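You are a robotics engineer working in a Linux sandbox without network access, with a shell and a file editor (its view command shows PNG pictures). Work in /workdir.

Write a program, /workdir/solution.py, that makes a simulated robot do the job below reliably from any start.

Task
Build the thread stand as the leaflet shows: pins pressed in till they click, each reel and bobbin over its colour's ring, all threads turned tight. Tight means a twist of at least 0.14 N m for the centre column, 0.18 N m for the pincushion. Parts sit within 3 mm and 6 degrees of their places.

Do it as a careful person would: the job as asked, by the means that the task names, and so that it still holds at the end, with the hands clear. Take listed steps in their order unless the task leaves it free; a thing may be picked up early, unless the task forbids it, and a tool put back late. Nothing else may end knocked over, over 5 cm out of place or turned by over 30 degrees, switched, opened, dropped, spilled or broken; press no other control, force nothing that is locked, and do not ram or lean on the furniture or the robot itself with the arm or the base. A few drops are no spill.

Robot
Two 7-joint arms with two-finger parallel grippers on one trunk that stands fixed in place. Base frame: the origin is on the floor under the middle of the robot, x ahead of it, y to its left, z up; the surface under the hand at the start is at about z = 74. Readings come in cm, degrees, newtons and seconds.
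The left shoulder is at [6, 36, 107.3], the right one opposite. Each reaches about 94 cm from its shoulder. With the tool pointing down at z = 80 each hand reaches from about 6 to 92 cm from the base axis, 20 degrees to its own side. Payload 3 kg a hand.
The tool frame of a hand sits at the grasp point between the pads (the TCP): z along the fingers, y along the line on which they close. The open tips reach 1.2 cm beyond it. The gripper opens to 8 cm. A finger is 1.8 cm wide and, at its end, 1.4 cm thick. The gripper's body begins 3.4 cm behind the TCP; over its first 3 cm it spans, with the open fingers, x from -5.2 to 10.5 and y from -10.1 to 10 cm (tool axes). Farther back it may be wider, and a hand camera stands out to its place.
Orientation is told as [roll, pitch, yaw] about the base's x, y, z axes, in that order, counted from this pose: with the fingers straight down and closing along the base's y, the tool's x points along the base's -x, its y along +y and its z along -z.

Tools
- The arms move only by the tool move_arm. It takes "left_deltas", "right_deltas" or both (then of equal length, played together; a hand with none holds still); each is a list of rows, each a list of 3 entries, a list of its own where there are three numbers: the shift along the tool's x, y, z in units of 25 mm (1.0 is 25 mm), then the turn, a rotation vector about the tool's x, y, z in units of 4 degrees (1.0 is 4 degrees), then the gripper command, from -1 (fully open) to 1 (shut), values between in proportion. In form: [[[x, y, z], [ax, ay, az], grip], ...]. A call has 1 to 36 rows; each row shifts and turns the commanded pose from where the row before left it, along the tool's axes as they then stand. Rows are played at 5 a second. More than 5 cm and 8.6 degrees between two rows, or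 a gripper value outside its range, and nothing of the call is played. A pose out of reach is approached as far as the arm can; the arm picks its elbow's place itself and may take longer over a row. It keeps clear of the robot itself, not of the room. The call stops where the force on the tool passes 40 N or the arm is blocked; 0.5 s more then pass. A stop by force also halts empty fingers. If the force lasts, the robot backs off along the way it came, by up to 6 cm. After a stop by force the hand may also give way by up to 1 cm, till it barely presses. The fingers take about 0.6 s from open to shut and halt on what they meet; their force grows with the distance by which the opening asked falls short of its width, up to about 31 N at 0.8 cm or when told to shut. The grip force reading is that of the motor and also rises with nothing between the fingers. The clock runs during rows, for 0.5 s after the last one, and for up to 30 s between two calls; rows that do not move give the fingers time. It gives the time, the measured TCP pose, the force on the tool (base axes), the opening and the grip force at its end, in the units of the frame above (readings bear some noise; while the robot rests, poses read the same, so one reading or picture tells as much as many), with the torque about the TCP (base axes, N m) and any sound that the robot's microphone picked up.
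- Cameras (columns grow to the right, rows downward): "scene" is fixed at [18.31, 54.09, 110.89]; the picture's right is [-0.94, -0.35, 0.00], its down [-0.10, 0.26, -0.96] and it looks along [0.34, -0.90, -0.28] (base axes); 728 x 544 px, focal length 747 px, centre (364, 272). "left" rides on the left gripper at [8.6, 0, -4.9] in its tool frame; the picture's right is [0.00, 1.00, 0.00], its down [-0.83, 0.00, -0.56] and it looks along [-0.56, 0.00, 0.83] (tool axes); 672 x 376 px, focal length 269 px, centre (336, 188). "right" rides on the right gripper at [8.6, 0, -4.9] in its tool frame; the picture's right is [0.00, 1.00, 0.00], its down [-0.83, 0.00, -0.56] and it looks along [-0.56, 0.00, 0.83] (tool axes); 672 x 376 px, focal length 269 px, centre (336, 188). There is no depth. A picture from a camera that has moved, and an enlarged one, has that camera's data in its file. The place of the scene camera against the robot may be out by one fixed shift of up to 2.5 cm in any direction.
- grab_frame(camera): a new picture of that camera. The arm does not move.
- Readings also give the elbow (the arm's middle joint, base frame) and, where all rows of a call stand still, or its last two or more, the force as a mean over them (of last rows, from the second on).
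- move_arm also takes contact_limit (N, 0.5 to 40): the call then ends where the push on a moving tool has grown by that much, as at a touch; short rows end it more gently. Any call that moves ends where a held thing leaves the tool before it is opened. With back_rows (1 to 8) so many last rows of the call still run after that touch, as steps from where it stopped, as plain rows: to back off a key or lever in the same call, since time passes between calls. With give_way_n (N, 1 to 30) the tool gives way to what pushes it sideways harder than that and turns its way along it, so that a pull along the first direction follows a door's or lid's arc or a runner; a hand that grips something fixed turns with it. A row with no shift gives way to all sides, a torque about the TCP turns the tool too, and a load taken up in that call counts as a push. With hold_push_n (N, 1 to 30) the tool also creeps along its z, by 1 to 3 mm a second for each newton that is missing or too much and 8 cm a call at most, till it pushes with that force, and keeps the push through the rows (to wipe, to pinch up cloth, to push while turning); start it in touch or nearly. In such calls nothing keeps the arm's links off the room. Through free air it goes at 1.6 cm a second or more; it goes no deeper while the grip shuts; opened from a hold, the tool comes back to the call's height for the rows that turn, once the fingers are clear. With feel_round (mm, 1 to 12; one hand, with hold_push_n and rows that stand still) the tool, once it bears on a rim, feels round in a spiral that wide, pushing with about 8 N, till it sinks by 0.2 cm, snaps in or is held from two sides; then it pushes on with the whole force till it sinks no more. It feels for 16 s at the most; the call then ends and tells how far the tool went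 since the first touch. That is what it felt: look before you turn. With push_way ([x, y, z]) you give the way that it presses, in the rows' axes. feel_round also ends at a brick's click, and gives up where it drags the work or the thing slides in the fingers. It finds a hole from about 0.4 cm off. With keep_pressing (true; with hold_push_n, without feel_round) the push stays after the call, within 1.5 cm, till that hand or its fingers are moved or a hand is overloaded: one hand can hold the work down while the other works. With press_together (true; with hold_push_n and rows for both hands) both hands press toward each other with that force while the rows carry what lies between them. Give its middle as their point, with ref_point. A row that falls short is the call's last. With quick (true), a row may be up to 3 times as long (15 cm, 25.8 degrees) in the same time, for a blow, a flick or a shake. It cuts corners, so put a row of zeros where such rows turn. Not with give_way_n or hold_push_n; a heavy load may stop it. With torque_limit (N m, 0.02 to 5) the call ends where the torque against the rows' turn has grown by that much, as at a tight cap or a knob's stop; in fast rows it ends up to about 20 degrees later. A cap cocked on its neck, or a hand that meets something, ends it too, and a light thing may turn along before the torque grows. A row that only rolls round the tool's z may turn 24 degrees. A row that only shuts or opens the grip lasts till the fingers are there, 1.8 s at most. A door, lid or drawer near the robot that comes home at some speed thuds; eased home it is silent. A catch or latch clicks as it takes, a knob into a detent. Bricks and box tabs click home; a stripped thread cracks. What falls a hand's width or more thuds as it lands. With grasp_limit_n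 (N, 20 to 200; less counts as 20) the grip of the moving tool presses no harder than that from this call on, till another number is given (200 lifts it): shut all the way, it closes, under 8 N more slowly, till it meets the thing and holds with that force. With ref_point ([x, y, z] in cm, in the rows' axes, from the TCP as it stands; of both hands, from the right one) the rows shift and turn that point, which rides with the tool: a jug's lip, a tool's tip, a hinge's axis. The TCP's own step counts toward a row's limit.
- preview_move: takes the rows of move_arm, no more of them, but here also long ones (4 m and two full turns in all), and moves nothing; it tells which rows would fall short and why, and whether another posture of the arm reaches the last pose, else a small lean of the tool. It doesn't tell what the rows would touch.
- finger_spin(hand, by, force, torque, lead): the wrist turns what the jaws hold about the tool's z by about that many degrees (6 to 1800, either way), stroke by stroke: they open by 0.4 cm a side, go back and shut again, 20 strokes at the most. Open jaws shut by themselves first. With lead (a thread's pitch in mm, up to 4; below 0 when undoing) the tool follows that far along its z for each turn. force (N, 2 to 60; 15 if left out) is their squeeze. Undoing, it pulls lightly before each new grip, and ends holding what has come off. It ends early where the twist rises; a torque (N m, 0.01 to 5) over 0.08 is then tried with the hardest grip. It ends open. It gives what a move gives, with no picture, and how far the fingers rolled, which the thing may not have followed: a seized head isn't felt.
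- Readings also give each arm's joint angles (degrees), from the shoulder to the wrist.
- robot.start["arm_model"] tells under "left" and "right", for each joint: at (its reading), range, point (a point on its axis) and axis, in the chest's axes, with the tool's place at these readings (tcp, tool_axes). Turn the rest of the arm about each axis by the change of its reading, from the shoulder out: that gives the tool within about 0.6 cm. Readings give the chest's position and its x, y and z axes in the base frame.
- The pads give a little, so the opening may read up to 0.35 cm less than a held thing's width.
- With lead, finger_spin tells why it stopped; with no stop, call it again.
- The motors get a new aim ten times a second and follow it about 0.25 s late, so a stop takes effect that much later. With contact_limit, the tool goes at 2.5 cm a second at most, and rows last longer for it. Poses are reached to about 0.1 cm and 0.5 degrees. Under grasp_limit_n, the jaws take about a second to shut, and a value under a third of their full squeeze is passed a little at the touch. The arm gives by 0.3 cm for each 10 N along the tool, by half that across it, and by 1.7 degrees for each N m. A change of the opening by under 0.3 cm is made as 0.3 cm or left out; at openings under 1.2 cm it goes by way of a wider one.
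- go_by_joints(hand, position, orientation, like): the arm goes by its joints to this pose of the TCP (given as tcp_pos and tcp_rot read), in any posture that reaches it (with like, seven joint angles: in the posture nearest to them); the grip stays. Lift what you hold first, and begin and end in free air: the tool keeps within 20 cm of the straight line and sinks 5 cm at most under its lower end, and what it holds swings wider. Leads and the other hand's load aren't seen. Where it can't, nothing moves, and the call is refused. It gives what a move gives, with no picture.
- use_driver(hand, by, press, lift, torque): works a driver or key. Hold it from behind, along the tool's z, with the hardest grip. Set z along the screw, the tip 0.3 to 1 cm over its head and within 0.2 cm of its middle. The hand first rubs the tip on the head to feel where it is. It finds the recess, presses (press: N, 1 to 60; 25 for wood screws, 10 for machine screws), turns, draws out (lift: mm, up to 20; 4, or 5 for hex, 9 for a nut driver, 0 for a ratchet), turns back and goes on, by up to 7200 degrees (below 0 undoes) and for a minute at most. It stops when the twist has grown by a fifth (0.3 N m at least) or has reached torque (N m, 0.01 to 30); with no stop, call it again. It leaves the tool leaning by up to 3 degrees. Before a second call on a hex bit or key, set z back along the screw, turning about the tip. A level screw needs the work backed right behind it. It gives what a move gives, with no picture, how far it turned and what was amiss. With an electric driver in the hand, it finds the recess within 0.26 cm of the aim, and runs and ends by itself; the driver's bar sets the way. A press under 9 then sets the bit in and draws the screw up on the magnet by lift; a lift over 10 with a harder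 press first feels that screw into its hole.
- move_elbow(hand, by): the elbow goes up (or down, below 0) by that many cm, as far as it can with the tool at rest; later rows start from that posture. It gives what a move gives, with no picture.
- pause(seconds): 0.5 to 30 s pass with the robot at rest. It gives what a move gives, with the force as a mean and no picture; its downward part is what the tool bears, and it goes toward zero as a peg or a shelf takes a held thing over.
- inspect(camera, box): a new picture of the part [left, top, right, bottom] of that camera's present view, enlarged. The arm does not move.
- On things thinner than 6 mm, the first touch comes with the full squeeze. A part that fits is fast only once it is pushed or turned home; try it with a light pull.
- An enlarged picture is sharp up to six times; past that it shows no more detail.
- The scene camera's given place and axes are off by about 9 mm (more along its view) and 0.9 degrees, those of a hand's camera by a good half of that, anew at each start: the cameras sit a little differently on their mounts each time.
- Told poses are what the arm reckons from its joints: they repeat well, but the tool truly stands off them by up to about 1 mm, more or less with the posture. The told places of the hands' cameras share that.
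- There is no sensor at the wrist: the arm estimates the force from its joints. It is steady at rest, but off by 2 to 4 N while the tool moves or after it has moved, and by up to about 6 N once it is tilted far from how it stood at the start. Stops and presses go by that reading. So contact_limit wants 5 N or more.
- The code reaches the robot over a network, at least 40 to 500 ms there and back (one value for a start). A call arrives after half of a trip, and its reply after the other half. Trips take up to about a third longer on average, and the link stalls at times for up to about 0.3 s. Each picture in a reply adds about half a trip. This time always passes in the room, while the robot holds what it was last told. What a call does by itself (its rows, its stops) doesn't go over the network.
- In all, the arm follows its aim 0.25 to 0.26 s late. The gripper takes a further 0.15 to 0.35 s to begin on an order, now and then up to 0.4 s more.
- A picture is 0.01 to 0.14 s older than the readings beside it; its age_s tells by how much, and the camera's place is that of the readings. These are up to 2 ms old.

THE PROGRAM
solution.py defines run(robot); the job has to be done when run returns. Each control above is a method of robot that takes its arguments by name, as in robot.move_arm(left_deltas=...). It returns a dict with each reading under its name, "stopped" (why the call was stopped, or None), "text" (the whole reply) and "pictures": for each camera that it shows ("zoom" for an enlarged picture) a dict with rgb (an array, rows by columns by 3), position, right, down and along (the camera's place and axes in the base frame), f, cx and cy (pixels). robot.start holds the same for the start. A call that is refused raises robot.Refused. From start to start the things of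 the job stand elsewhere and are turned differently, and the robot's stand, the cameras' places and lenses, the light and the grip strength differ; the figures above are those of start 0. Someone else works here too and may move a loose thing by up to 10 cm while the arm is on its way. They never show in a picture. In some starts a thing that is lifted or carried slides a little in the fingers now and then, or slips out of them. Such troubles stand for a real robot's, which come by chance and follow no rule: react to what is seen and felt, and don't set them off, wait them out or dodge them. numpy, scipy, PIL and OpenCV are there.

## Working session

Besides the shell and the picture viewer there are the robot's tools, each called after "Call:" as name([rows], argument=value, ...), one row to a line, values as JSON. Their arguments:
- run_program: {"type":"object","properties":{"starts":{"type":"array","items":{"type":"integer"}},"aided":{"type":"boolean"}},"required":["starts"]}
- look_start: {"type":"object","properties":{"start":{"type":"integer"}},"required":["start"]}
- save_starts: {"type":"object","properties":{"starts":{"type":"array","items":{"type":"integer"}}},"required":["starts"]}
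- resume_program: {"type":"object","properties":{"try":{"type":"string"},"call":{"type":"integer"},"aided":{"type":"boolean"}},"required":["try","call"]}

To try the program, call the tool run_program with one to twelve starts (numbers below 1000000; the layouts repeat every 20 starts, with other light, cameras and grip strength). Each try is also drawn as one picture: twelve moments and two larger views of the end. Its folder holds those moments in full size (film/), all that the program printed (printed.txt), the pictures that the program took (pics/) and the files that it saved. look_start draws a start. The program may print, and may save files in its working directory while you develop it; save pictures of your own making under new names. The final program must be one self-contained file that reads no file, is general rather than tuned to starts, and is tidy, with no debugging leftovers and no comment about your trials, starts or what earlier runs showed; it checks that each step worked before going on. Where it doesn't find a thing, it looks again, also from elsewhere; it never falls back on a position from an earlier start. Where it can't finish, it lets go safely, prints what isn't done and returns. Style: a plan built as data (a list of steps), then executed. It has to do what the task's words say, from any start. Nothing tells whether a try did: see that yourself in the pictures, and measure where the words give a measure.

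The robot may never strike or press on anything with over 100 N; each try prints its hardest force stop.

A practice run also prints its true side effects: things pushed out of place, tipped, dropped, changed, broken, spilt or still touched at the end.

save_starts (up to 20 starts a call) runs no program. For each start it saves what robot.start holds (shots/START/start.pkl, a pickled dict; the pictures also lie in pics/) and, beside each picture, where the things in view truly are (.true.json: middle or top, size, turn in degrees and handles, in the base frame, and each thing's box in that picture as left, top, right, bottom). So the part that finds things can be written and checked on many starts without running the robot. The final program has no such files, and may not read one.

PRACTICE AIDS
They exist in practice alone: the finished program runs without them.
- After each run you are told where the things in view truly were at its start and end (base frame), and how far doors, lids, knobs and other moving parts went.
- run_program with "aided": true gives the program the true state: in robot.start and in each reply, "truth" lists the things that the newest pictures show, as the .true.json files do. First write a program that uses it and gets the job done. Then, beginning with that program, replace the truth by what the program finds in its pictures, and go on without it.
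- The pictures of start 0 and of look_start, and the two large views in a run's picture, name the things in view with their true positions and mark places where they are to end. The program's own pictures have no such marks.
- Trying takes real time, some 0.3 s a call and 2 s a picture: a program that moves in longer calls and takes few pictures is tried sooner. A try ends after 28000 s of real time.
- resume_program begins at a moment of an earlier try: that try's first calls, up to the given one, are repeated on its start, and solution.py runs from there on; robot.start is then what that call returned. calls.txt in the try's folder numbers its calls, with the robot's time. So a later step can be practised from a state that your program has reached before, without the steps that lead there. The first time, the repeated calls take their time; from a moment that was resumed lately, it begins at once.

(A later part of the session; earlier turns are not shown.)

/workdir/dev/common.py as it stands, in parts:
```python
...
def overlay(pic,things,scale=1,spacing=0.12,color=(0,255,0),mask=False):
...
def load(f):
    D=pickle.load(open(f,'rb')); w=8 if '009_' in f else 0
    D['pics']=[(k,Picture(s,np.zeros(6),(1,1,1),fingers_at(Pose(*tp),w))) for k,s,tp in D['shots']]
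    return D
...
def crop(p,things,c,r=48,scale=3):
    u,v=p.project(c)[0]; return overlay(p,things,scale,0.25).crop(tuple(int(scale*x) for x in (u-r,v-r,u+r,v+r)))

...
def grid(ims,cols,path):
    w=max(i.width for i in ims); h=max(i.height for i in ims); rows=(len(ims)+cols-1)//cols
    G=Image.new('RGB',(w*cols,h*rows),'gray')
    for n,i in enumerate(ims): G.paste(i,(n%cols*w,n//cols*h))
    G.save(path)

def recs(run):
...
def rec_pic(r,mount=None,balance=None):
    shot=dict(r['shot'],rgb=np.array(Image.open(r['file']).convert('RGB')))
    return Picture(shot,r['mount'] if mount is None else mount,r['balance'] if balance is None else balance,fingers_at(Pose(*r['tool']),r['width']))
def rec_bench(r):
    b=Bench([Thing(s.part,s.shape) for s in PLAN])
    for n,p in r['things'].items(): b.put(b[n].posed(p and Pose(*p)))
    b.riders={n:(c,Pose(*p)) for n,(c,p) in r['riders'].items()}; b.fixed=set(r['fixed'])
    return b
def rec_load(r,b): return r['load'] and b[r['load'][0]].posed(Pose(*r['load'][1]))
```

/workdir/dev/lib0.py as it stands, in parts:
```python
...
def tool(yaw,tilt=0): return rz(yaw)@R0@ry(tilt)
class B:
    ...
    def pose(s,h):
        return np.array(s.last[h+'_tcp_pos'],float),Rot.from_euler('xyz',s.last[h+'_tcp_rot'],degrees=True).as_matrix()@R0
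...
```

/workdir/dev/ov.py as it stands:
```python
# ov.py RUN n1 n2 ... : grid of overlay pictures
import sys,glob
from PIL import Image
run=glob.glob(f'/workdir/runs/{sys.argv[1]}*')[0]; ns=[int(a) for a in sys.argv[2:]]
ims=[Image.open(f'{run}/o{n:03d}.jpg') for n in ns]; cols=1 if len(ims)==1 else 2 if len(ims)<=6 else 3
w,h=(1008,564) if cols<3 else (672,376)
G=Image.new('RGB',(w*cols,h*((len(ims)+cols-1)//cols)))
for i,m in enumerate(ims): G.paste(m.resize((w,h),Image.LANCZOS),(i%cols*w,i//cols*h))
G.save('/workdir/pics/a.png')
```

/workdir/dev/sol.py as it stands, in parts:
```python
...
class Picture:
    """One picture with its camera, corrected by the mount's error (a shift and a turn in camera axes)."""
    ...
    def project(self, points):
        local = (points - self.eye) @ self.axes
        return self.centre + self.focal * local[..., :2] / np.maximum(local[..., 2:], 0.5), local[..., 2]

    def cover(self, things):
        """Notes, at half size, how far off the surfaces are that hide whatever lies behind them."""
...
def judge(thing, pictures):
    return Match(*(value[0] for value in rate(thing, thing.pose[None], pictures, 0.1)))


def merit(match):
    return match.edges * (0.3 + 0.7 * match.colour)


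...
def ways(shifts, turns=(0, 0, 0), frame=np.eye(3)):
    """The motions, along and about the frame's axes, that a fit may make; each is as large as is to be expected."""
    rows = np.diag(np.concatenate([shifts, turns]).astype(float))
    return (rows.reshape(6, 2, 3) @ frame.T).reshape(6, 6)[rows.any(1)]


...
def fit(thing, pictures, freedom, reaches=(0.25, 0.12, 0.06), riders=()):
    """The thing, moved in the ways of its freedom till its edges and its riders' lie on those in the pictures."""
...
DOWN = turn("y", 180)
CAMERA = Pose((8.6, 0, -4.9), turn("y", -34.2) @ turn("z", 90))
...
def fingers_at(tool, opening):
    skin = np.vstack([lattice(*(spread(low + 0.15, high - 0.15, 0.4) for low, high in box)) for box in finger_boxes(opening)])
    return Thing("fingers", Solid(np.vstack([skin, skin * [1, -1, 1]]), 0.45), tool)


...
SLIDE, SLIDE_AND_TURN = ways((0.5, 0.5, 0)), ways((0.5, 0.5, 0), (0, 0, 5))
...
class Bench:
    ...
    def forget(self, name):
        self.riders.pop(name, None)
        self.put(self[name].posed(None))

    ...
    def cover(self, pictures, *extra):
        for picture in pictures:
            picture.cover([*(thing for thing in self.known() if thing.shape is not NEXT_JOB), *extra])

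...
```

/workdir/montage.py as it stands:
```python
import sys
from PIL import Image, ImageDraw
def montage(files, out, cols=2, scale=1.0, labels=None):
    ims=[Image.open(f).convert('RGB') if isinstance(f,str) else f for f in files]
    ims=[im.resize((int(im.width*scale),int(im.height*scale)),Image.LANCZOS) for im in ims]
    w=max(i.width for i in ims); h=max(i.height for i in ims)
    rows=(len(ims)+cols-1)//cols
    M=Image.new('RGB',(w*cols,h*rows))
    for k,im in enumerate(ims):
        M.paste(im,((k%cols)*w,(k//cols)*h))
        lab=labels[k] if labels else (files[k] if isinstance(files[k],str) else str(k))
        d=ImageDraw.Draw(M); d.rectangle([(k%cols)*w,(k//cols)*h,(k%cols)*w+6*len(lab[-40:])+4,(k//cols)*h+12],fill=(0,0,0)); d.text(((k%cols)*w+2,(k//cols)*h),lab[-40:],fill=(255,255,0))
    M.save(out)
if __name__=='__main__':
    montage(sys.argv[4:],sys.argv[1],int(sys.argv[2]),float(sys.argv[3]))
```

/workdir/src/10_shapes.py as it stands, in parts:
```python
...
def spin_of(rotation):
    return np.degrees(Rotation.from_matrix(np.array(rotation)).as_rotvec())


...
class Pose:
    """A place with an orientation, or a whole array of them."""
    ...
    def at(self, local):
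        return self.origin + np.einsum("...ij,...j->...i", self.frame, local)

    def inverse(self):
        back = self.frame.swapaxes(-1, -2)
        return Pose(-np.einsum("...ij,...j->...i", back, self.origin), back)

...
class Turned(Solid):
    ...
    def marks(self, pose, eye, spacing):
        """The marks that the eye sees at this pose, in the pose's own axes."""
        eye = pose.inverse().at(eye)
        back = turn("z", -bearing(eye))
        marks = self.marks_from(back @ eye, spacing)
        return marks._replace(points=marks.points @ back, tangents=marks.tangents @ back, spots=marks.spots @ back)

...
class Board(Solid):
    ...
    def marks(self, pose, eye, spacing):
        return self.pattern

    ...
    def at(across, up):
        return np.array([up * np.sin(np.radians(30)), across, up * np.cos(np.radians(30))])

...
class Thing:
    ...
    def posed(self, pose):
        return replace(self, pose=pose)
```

View /workdir/pics/a.png

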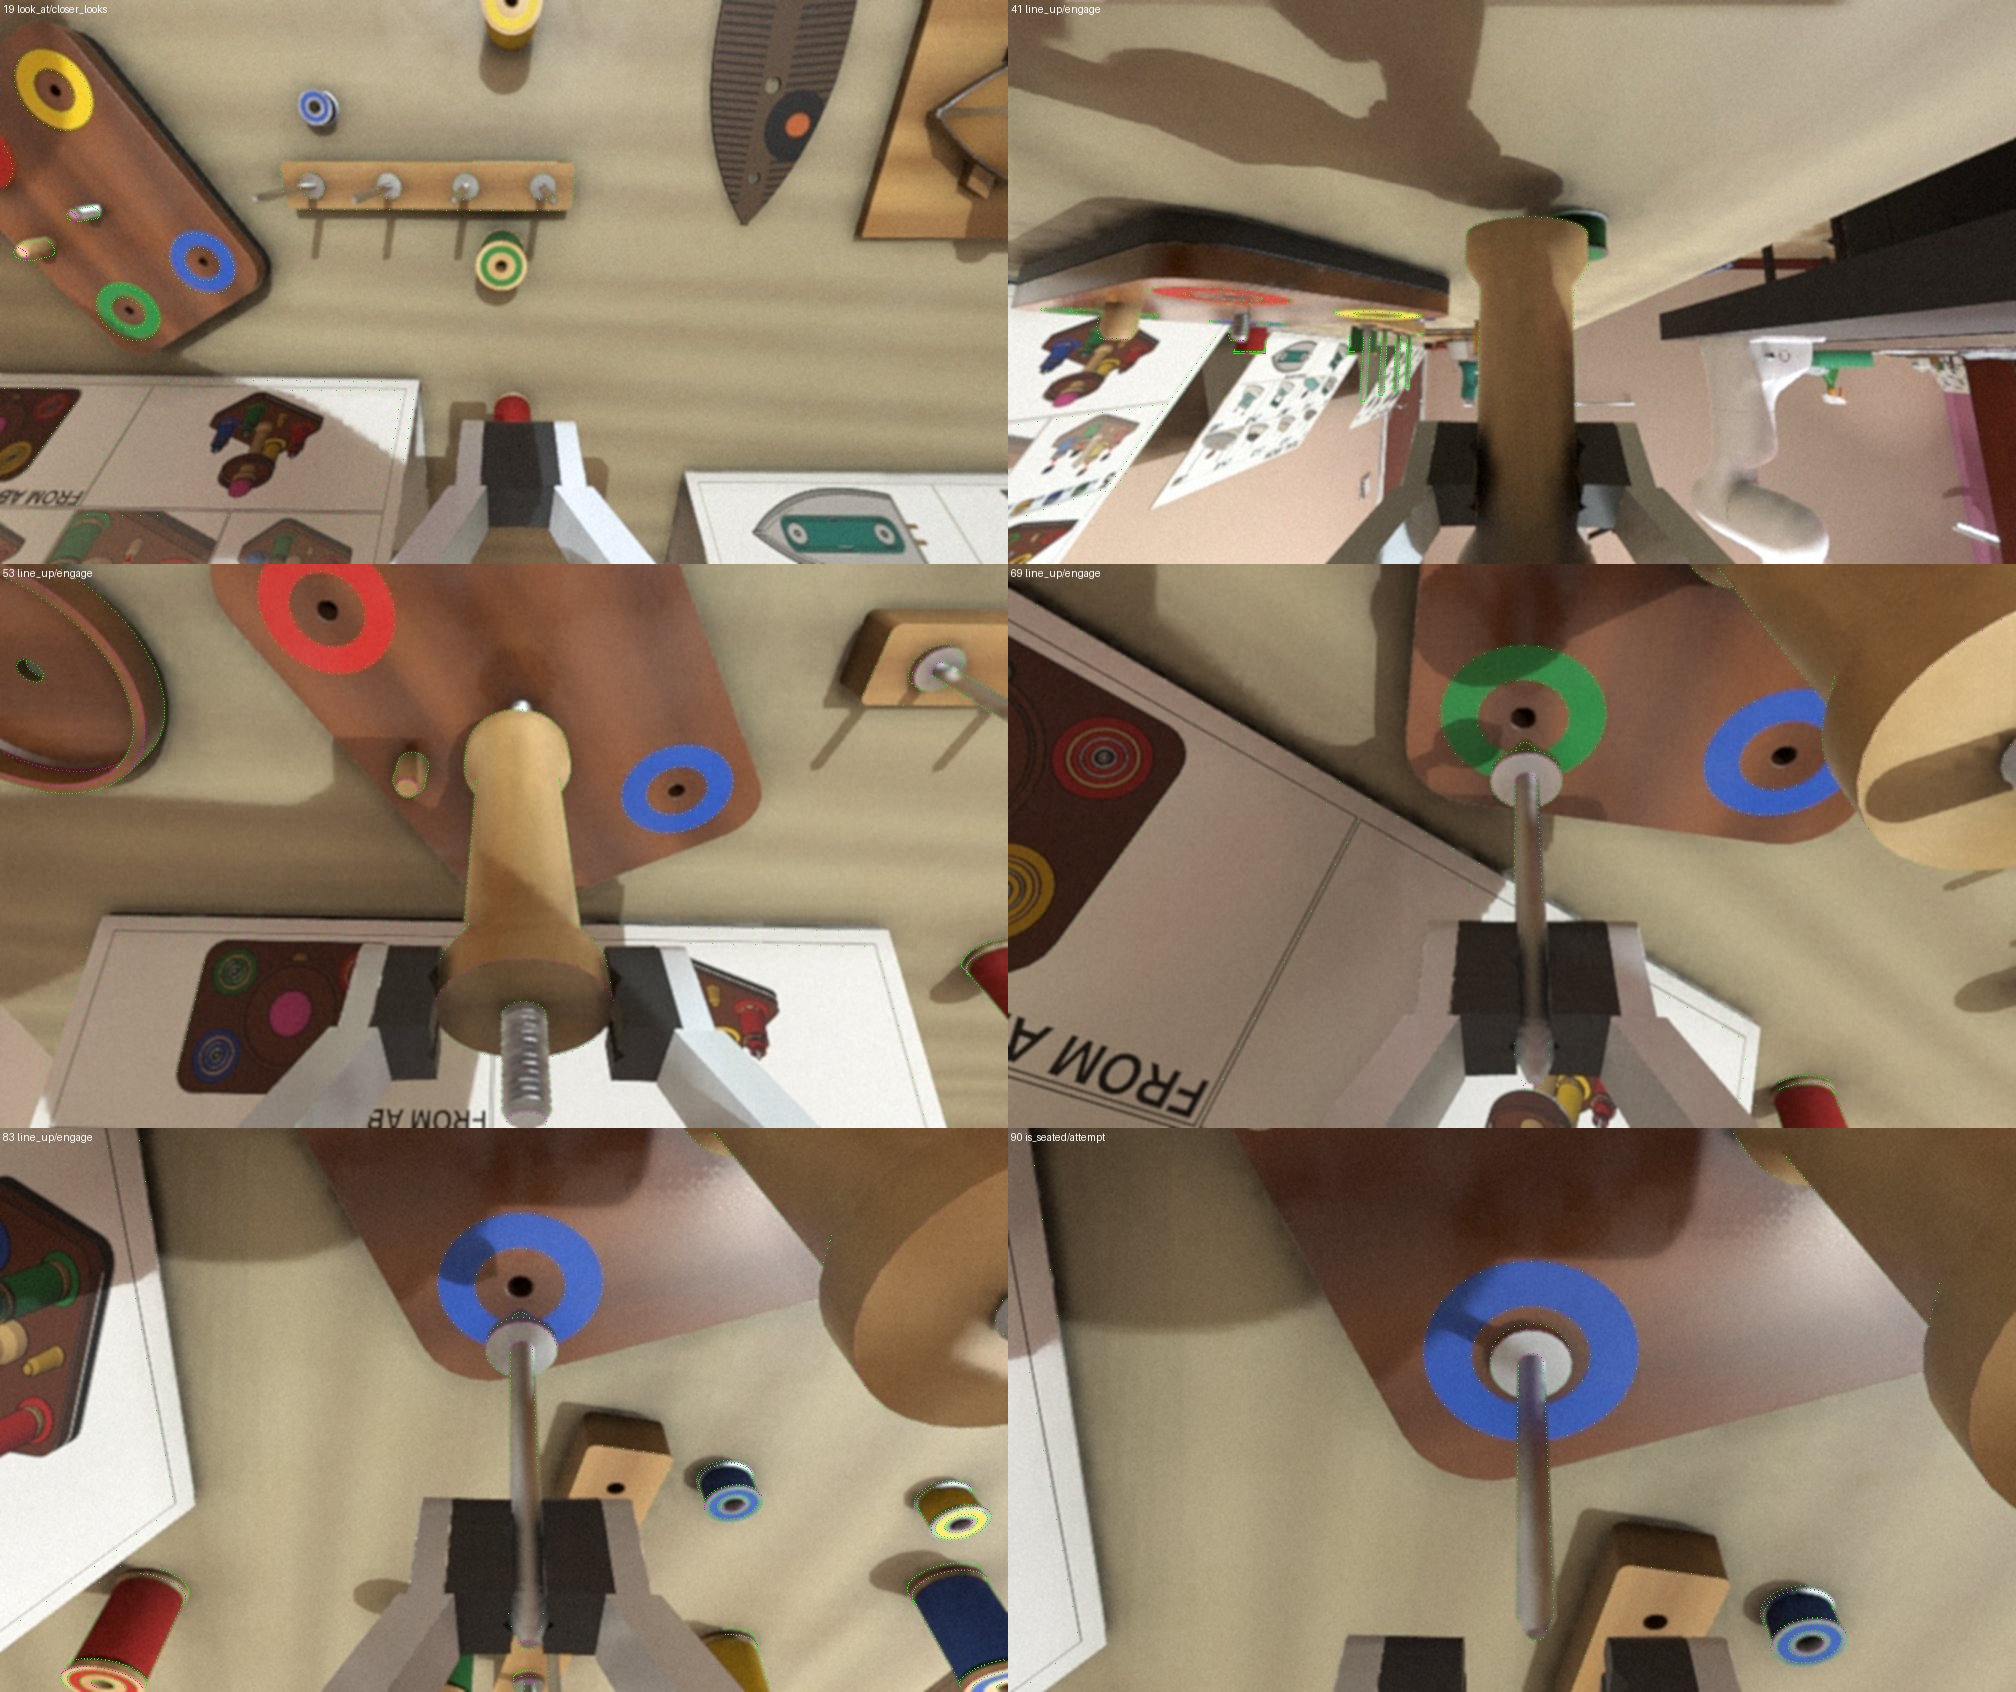

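```bash
cd /workdir && python dev/ov.py 014 136 141 184 129 && cat > dev/t21.py <<'E'
from common import *
R=recs(sys.argv[1])
for n,r in R.items():
    if not r['tag'].startswith('line_up'): continue
    b=rec_bench(r); ld=rec_load(r,b); tool=Pose(*r['tool']); p=rec_pic(r); held=ld.posed(tool@ld.pose); b.cover([p],held)
    st=fit(held,[p],ways((0.2,0.2,0.003),(0.02,0.02,0.02),tool.frame),(0.3,0.15,0.08,0.05))
    fr=fit(held,[p],ways((0.5,0.3,0.5),(0.3,4,0.3),tool.frame),(0.3,0.15,0.08,0.05))
    fr=fit(fr,[p],ways((0.5,0.3,0.5),(0.3,4,0.3),tool.frame),(0.08,0.05))
    d=lambda t:np.round((t.centre-held.centre)@tool.frame,2)
    print(n,ld.name,ld.pose.origin.round(2),'steady',d(st),round(merit(judge(st,[p])),2),'free',d(fr),np.round(spin_of(fr.pose.frame@held.pose.frame.T)@tool.frame,1),round(merit(judge(fr,[p])),2))
E
cd dev; OMP_NUM_THREADS=1 python t21.py 014
```

```text
41 centre column [3.74 0.   4.59] steady [0.   0.01 0.  ] 0.58 free [-0.15  0.02  0.32] [ 0.  2. -0.] 0.55
53 centre column [0.07 0.   8.67] steady [0.02 0.07 0.  ] 0.77 free [-0.01  0.07  0.04] [ 0.1  0.2 -0. ] 0.76
69 pin for the green ring [0.  0.  6.6] steady [-0.09  0.03 -0.  ] 0.63 free [ 0.36  0.03 -0.26] [ 0.3 -1.5  0. ] 0.61
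83 pin for the blue ring [0.08 0.   6.75] steady [-0.1  -0.02 -0.  ] 0.63 free [ 0.38 -0.02 -0.34] [ 0.1 -5.7  0. ] 0.6
97 pin for the yellow ring [-0.06  0.    6.78] steady [ 0.1  -0.07  0.  ] 0.82 free [ 0.37 -0.08 -0.21] [-0.1 -2.9 -0. ] 0.77
115 pin for the red ring [0.06 0.   6.79] steady [-0.01  0.05  0.  ] 0.68 free [ 0.34  0.05 -0.24] [-0.1 -2.9  0. ] 0.64
129 green reel [0.   0.   3.76] steady [-0.04 -0.08  0.  ] 0.83 free [-0.05 -0.09  0.01] [ 0.6  0.1 -0. ] 0.83
141 blue reel [-0.13  0.    3.66] steady [0.03 0.1  0.02] 0.83 free [-0.23  0.1   0.14] [ 0.2 -0.7  0. ] 0.88
149 blue reel [-0.39  0.1   3.8 ] steady [-0.03 -0.02 -0.01] 0.9 free [ 0.02 -0.01 -0.04] [-0.1  0.  -0. ] 0.89
157 blue reel [-0.42  0.08  3.79] steady [ 0.   -0.01 -0.01] 0.89 free [ 0.03 -0.01 -0.02] [ 0.1 -0.  -0. ] 0.88
163 blue reel [-0.41  0.07  3.78] steady [ 0.02 -0.    0.  ] 0.88 free [ 0.02 -0.01  0.  ] [ 0.1 -0.1 -0. ] 0.88
170 blue reel [-0.39  0.07  3.78] steady [-0.01  0.02 -0.  ] 0.88 free [ 0.01  0.02 -0.02] [ 0. -0. -0.] 0.88
175 blue reel [-0.4   0.09  3.78] steady [ 0.03  0.01 -0.01] 0.9 free [ 0.05  0.01 -0.02] [-0.  -0.1  0. ] 0.89
184 blue reel [-0.37  0.09  3.77] steady [-0.01  0.    0.  ] 0.89 free [-0.02  0.    0.  ] [ 0.1 -0.  -0. ] 0.89
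197 yellow reel [-0.03  0.    3.67] steady [ 0.01 -0.08  0.02] 0.81 free [-0.03 -0.08  0.03] [ 0.1 -0.2 -0. ] 0.83
231 red reel [-1.84  0.    3.17] steady [ 0.14 -0.    0.02] 0.89 free [ 0.02 -0.    0.11] [ 0.3 -0.   0.2] 0.91
```

View /workdir/pics/a.png

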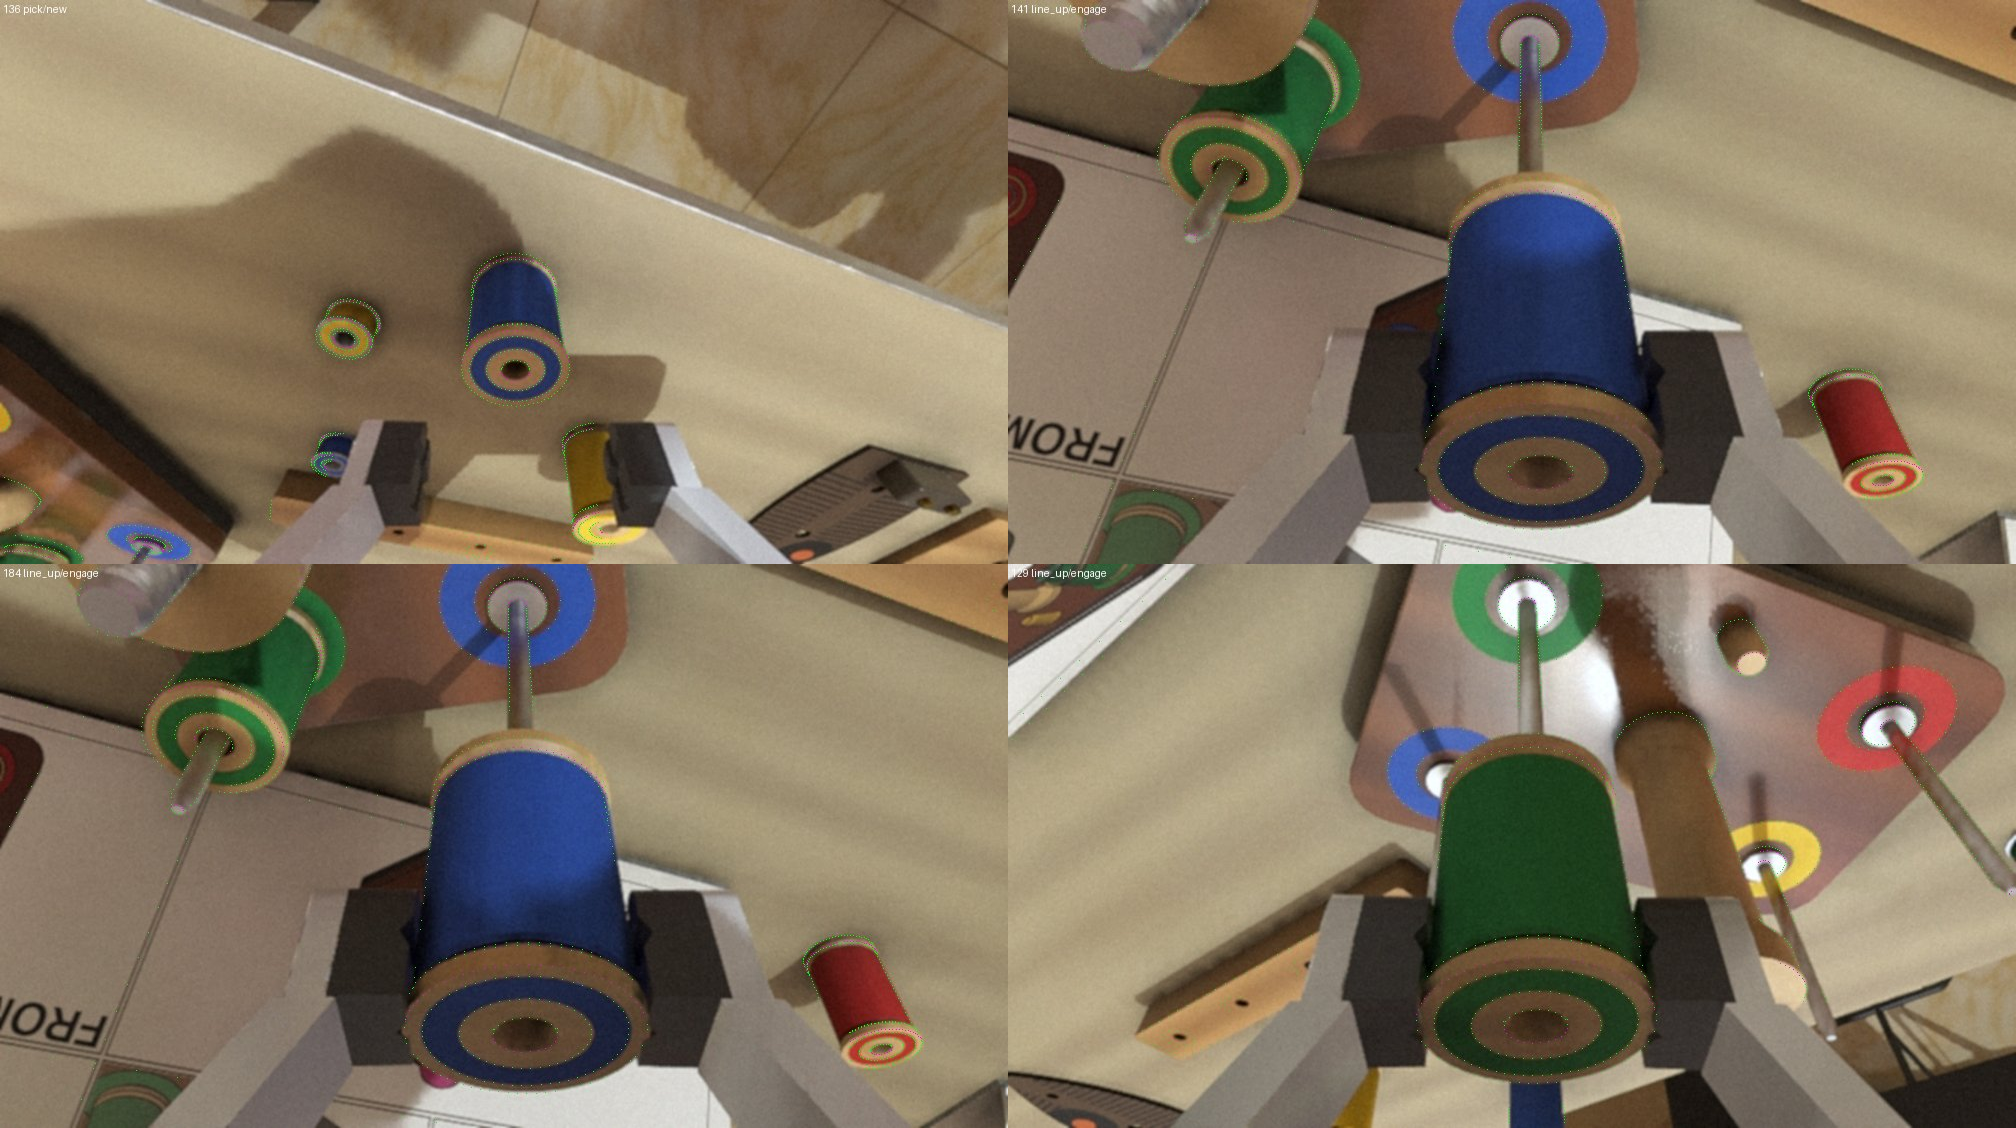

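```bash
cd /workdir && cat > dev/t22.py <<'E'
from common import *
R=recs('014'); ims=[]
for n in (129,141,197):
    r=R[n]; b=rec_bench(r); ld=rec_load(r,b); tool=Pose(*r['tool']); p=rec_pic(r); held=ld.posed(tool@ld.pose); b.cover([p],held)
    print(n,p.size,r['shot']['f'],r['shot']['cx'],r['shot']['cy'],r['width'], (tool.inverse()@p.told).origin)
    st=fit(held,[p],ways((0.2,0.2,0.003),(0.02,0.02,0.02),tool.frame),(0.3,0.15,0.08,0.05))
    fr=fit(held,[p],ways((0.5,0.3,0.5),(0.3,4,0.3),tool.frame),(0.3,0.15,0.08,0.05))
    for t in (st,fr):
        u,v=p.project(t.centre)[0]; ims.append(overlay(p,[t],3.5,0.1).crop([int(3.5*x) for x in (u-95,v-115,u+95,v+135)]))
grid(ims[::2]+ims[1::2],3,'/workdir/pics/a.png')
E
cd dev; OMP_NUM_THREADS=1 python t22.py
```

```text
129 [672 376] 435.6 335.2 71.3 3.04 [ 8.57039124 -0.0805771  -4.94042521]
141 [672 376] 441.3 338.5 67.3 3.04 [ 8.55893624  0.08047838 -4.91088929]
197 [672 376] 430.0 340.8 75.2 3.11 [ 8.57412142 -0.07570976 -4.92111876]
```

View /workdir/pics/a.png

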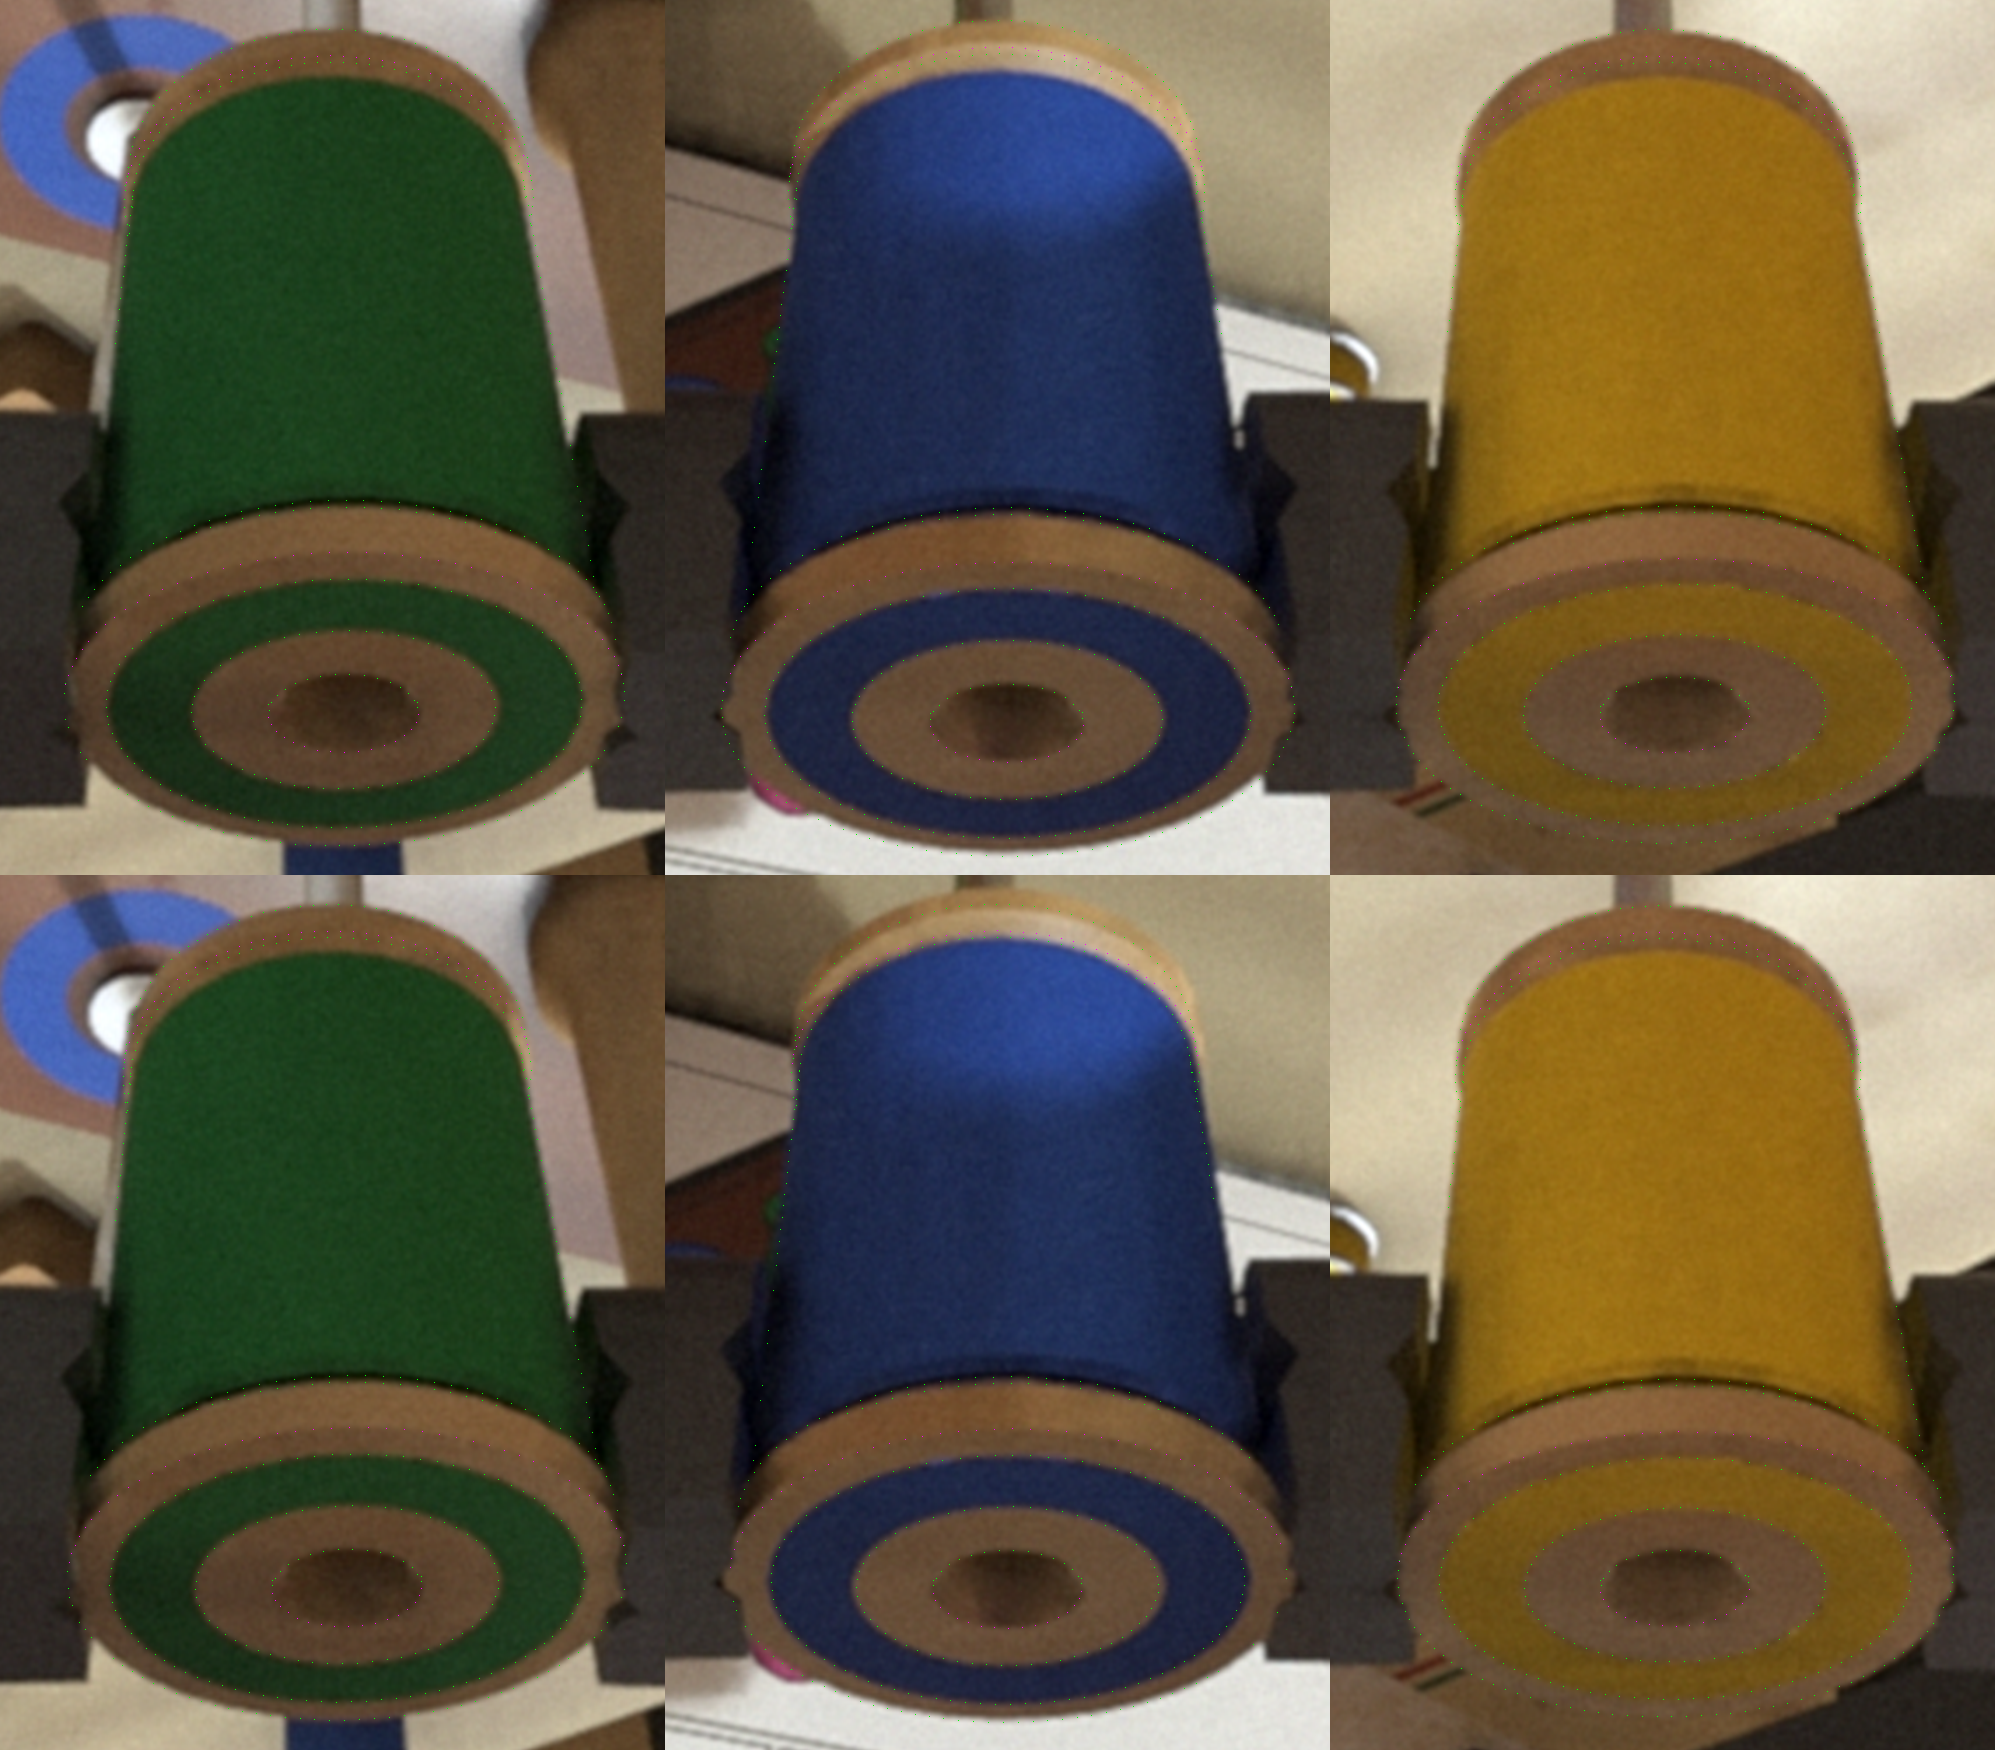

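```bash
cd /workdir && cat > dev/t23.py <<'E'
from common import *
R=recs('014'); ims=[]
r=R[36]; b=rec_bench(r); pics=[rec_pic(R[n],r['mount'],r['balance']) for n in R if n<26]
b.forget('green bobbin'); b.cover(pics)
t=b['green bobbin'].posed(Pose((50.0,-34.62,74))); t=fit(t,pics,SLIDE)
print(judge(t,pics))
for p in pics:
    m=judge(t,[p])
    if m.shown>0.2:
        mk=t.shape.marks(t.pose,p.eye,0.2); px=p.project(t.pose.at(mk.spots))[0]; hsv=cv2.cvtColor(p.rgb/255,cv2.COLOR_RGB2HSV)
        print(np.round(m,2),[tuple(np.round(hsv[int(v+.5),int(u+.5)].astype(float),2).tolist()) for u,v in px[::2]])
        ims.append(crop(p,[],t.centre,25,5))
grid(ims,6,'/workdir/pics/a.png')
import json
for f in sorted(glob.glob('/workdir/shots/*/start.pkl'))[:6]:
    s=pickle.load(open(f,'rb'))
    for side in ('left','right'):
        tool=Pose(s[side+'_tcp_pos'],Rotation.from_euler('xyz',s[side+'_tcp_rot'],degrees=True).as_matrix()@DOWN)
        p=Picture(s['pictures'][side],np.zeros(6),(1,1,1),fingers_at(tool,8)); rel=tool.inverse()@p.told
        print(rel.origin.round(2),spin_of(rel.frame@CAMERA.frame.T).round(2),end=' | ')
    print()
print(np.round([np.r_[(Pose(*r['tool']).inverse()@Pose(r['shot']['position'])).origin] for r in R.values()],2).T)
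E
cd dev; OMP_NUM_THREADS=1 python t23.py
```

```text
Match(edges=np.float64(0.7809242841823361), colour=np.float64(0.5983835077488124), shown=np.float64(4.000000000000001))
[0.83 0.8  1.  ] [(62.85, 0.25, 0.36), (80.7, 0.29, 0.42), (104.41, 0.36, 0.54), (94.9, 0.35, 0.53), (92.24, 0.35, 0.56), (99.79, 0.36, 0.52)]
[0.69 0.38 1.  ] [(76.68, 0.37, 0.21), (83.68, 0.43, 0.2), (54.25, 0.33, 0.32), (70.71, 0.29, 0.4), (67.19, 0.33, 0.43), (77.47, 0.38, 0.39)]
[0.85 0.75 1.  ] [(110.59, 0.18, 0.4), (89.62, 0.22, 0.42), (116.1, 0.41, 0.55), (118.25, 0.41, 0.56), (111.82, 0.39, 0.53), (115.55, 0.39, 0.54)]
[0.76 0.52 1.  ] [(46.82, 0.07, 0.45), (125.11, 0.26, 0.67), (122.61, 0.23, 0.67), (126.51, 0.28, 0.64), (123.79, 0.22, 0.68), (126.08, 0.24, 0.67)]
[ 8.57 -0.03 -4.93] [-0.01  0.   -0.01] | [ 8.61  0.11 -4.93] [-0.05 -0.07  0.01] | 
[ 8.65  0.04 -4.95] [0.05 0.07 0.01] | [ 8.52 -0.06 -4.93] [ 0.05  0.01 -0.  ] | 
[ 8.58 -0.02 -4.94] [ 0.05 -0.07 -0.11] | [ 8.73 -0.02 -4.92] [ 0.04 -0.05 -0.08] | 
[ 8.6   0.04 -4.94] [-0.05 -0.05  0.  ] | [ 8.68 -0.06 -4.93] [ 0.03 -0.09 -0.07] | 
[ 8.56 -0.03 -4.96] [-0.01 -0.08 -0.02] | [ 8.63  0.08 -4.94] [-0.01 -0.13  0.07] | 
[ 8.61  0.02 -4.93] [0.04 0.06 0.07] | [ 8.57 -0.1  -4.93] [0.03 0.1  0.07] | 
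[[ 8.57  8.56  8.62  8.6   8.59  8.6   8.61  8.6   8.65  8.59  8.56  8.55
   8.6   8.58  8.58  8.52  8.59  8.61  8.58  8.54  8.54  8.55  8.54  8.55
   8.53  8.58  8.55  8.59  8.55  8.56  8.55  8.56  8.57  8.55  8.55  8.56
   8.58  8.55  8.55  8.57  8.6   8.56  8.55  8.58  8.57  8.59  8.63  8.56
   8.55  8.61  8.62  8.61  8.59  8.59  8.59  8.6   8.62  8.66  8.67  8.57]
 [ 0.06  0.05  0.1   0.09  0.08  0.09  0.06  0.04  0.03  0.05 -0.   -0.01
  -0.01 -0.    0.04 -0.    0.09  0.06  0.04  0.01  0.03  0.04 -0.02 -0.04
  -0.02 -0.06 -0.09 -0.09  0.08  0.07  0.05 -0.07 -0.08 -0.05  0.1   0.08
   0.07  0.07  0.06  0.08  0.08  0.09  0.05 -0.09 -0.08 -0.05 -0.07  0.04
   0.05  0.08  0.07  0.05  0.08  0.07  0.04  0.06 -0.06  0.03  0.02  0.06]
 [-4.93 -4.91 -4.93 -4.95 -4.94 -4.94 -4.92 -4.96 -4.97 -4.96 -4.91 -4.93
  -4.93 -4.94 -4.96 -4.87 -4.96 -4.92 -4.96 -4.92 -4.92 -4.91 -4.93 -4.93
  -4.92 -4.94 -4.91 -4.91 -4.91 -4.94 -4.94 -4.93 -4.94 -4.92 -4.93 -4.91
  -4.96 -4.95 -4.92 -4.94 -4.94 -4.94 -4.93 -4.92 -4.92 -4.92 -4.92 -4.95
  -4.93 -4.92 -4.94 -4.93 -4.92 -4.94 -4.94 -4.94 -4.94 -4.87 -4.87 -4.92]]
```

View /workdir/pics/a.png

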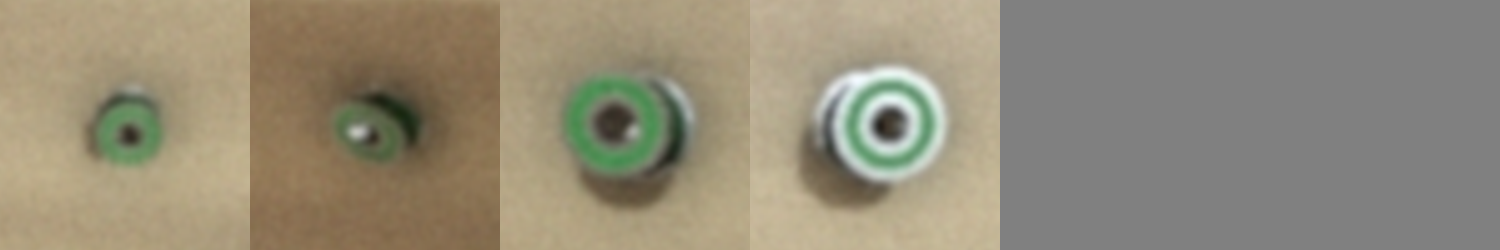

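```bash
cd /workdir && cat > dev/t24.py <<'E'
from common import *
np.set_printoptions(linewidth=220,suppress=True)
R=recs('014')
d=np.array([Pose(*r['tool']).at((8.6,0,-4.93))-r['shot']['position'] for r in R.values() if r['side']=='right']); print(d.mean(0),d.std(0)); print(d.round(2).T[:,:36])
d=np.array([Pose(*r['tool']).at((8.6,0,-4.93))-r['shot']['position'] for r in R.values() if r['side']=='left']); print(d)
s=pickle.load(open('/workdir/runs/009_start21/data.pkl','rb'))['start']
for side in ('right','left'):
    tool=Pose(s[side+'_tcp_pos'],Rotation.from_euler('xyz',s[side+'_tcp_rot'],degrees=True).as_matrix()@DOWN); print(tool.at((8.6,0,-4.93))-s['pictures'][side]['position'])
print(s['text'][:1500])
E
cd dev; OMP_NUM_THREADS=1 python t24.py
```

```text
[-0.01319965 -0.07061922 -0.00084659] [0.01628085 0.01654612 0.01508943]
[[-0.03 -0.04  0.02 -0.01 -0.02 -0.    0.01 -0.01 -0.01 -0.01 -0.01  0.01 -0.   -0.01  0.01 -0.03 -0.03 -0.02 -0.01 -0.01 -0.03 -0.01 -0.03 -0.02 -0.05 -0.02 -0.02 -0.03 -0.01 -0.03  0.01 -0.02 -0.01  0.   -0.03 -0.03]
 [-0.06 -0.05 -0.1  -0.09 -0.08 -0.09 -0.06 -0.04 -0.06 -0.06 -0.05 -0.05 -0.1  -0.09 -0.06 -0.04 -0.05 -0.06 -0.06 -0.07 -0.06 -0.08 -0.06 -0.09 -0.07 -0.09 -0.08 -0.07 -0.07 -0.08 -0.07 -0.11 -0.09 -0.07 -0.08 -0.07]
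 [ 0.    0.02 -0.01 -0.02 -0.01 -0.    0.01 -0.03 -0.03 -0.02  0.02 -0.   -0.02 -0.03  0.01 -0.03  0.01  0.01  0.01 -0.   -0.    0.01 -0.01  0.01  0.02  0.02 -0.01 -0.02  0.   -0.01  0.01  0.    0.02 -0.03 -0.02  0.01]]
[[-0.00142179  0.04528368 -0.01710795]
 [ 0.00654947  0.0089702   0.00167055]
 [-0.02035618  0.00686198 -0.01711521]]
[-0.01138243 -0.09       -0.00499768]
[-0.0099869   0.02499018  0.01      ]
t: 0.0
left_tcp_pos: [53.77, -0.32, 109.13]
left_tcp_rot: [0.0, 0.0, 0.1]
left_ft_force: [0.0, 0.0, 0.0]
left_moment: [0.0, 0.0, 0.0]
left_grip_width: 7.99
left_grasp_force: 0.3
left_joint angles: [31.0, 8.3, 6.7, 105.0, -1.0, 66.8, 38.0]
left_elbow: [16.32, 28.71, 137.4]
right_tcp_pos: [39.76, -38.07, 107.43]
right_tcp_rot: [0.0, 0.1, 0.0]
right_ft_force: [0.0, 0.0, 0.0]
right_moment: [0.0, 0.0, 0.0]
right_grip_width: 7.99
right_grasp_force: 0.1
right_joint angles: [-2.8, -38.5, -0.6, 153.9, -0.4, 64.7, -3.1]
right_elbow: [-7.19, -35.41, 137.2]
chest position: [-0.0, 0.01, 107.3]
chest axes: [[1.0, 0.0004, 0.0], [-0.0004, 1.0, 0.0], [0.0, 0.0, 1.0]]
```

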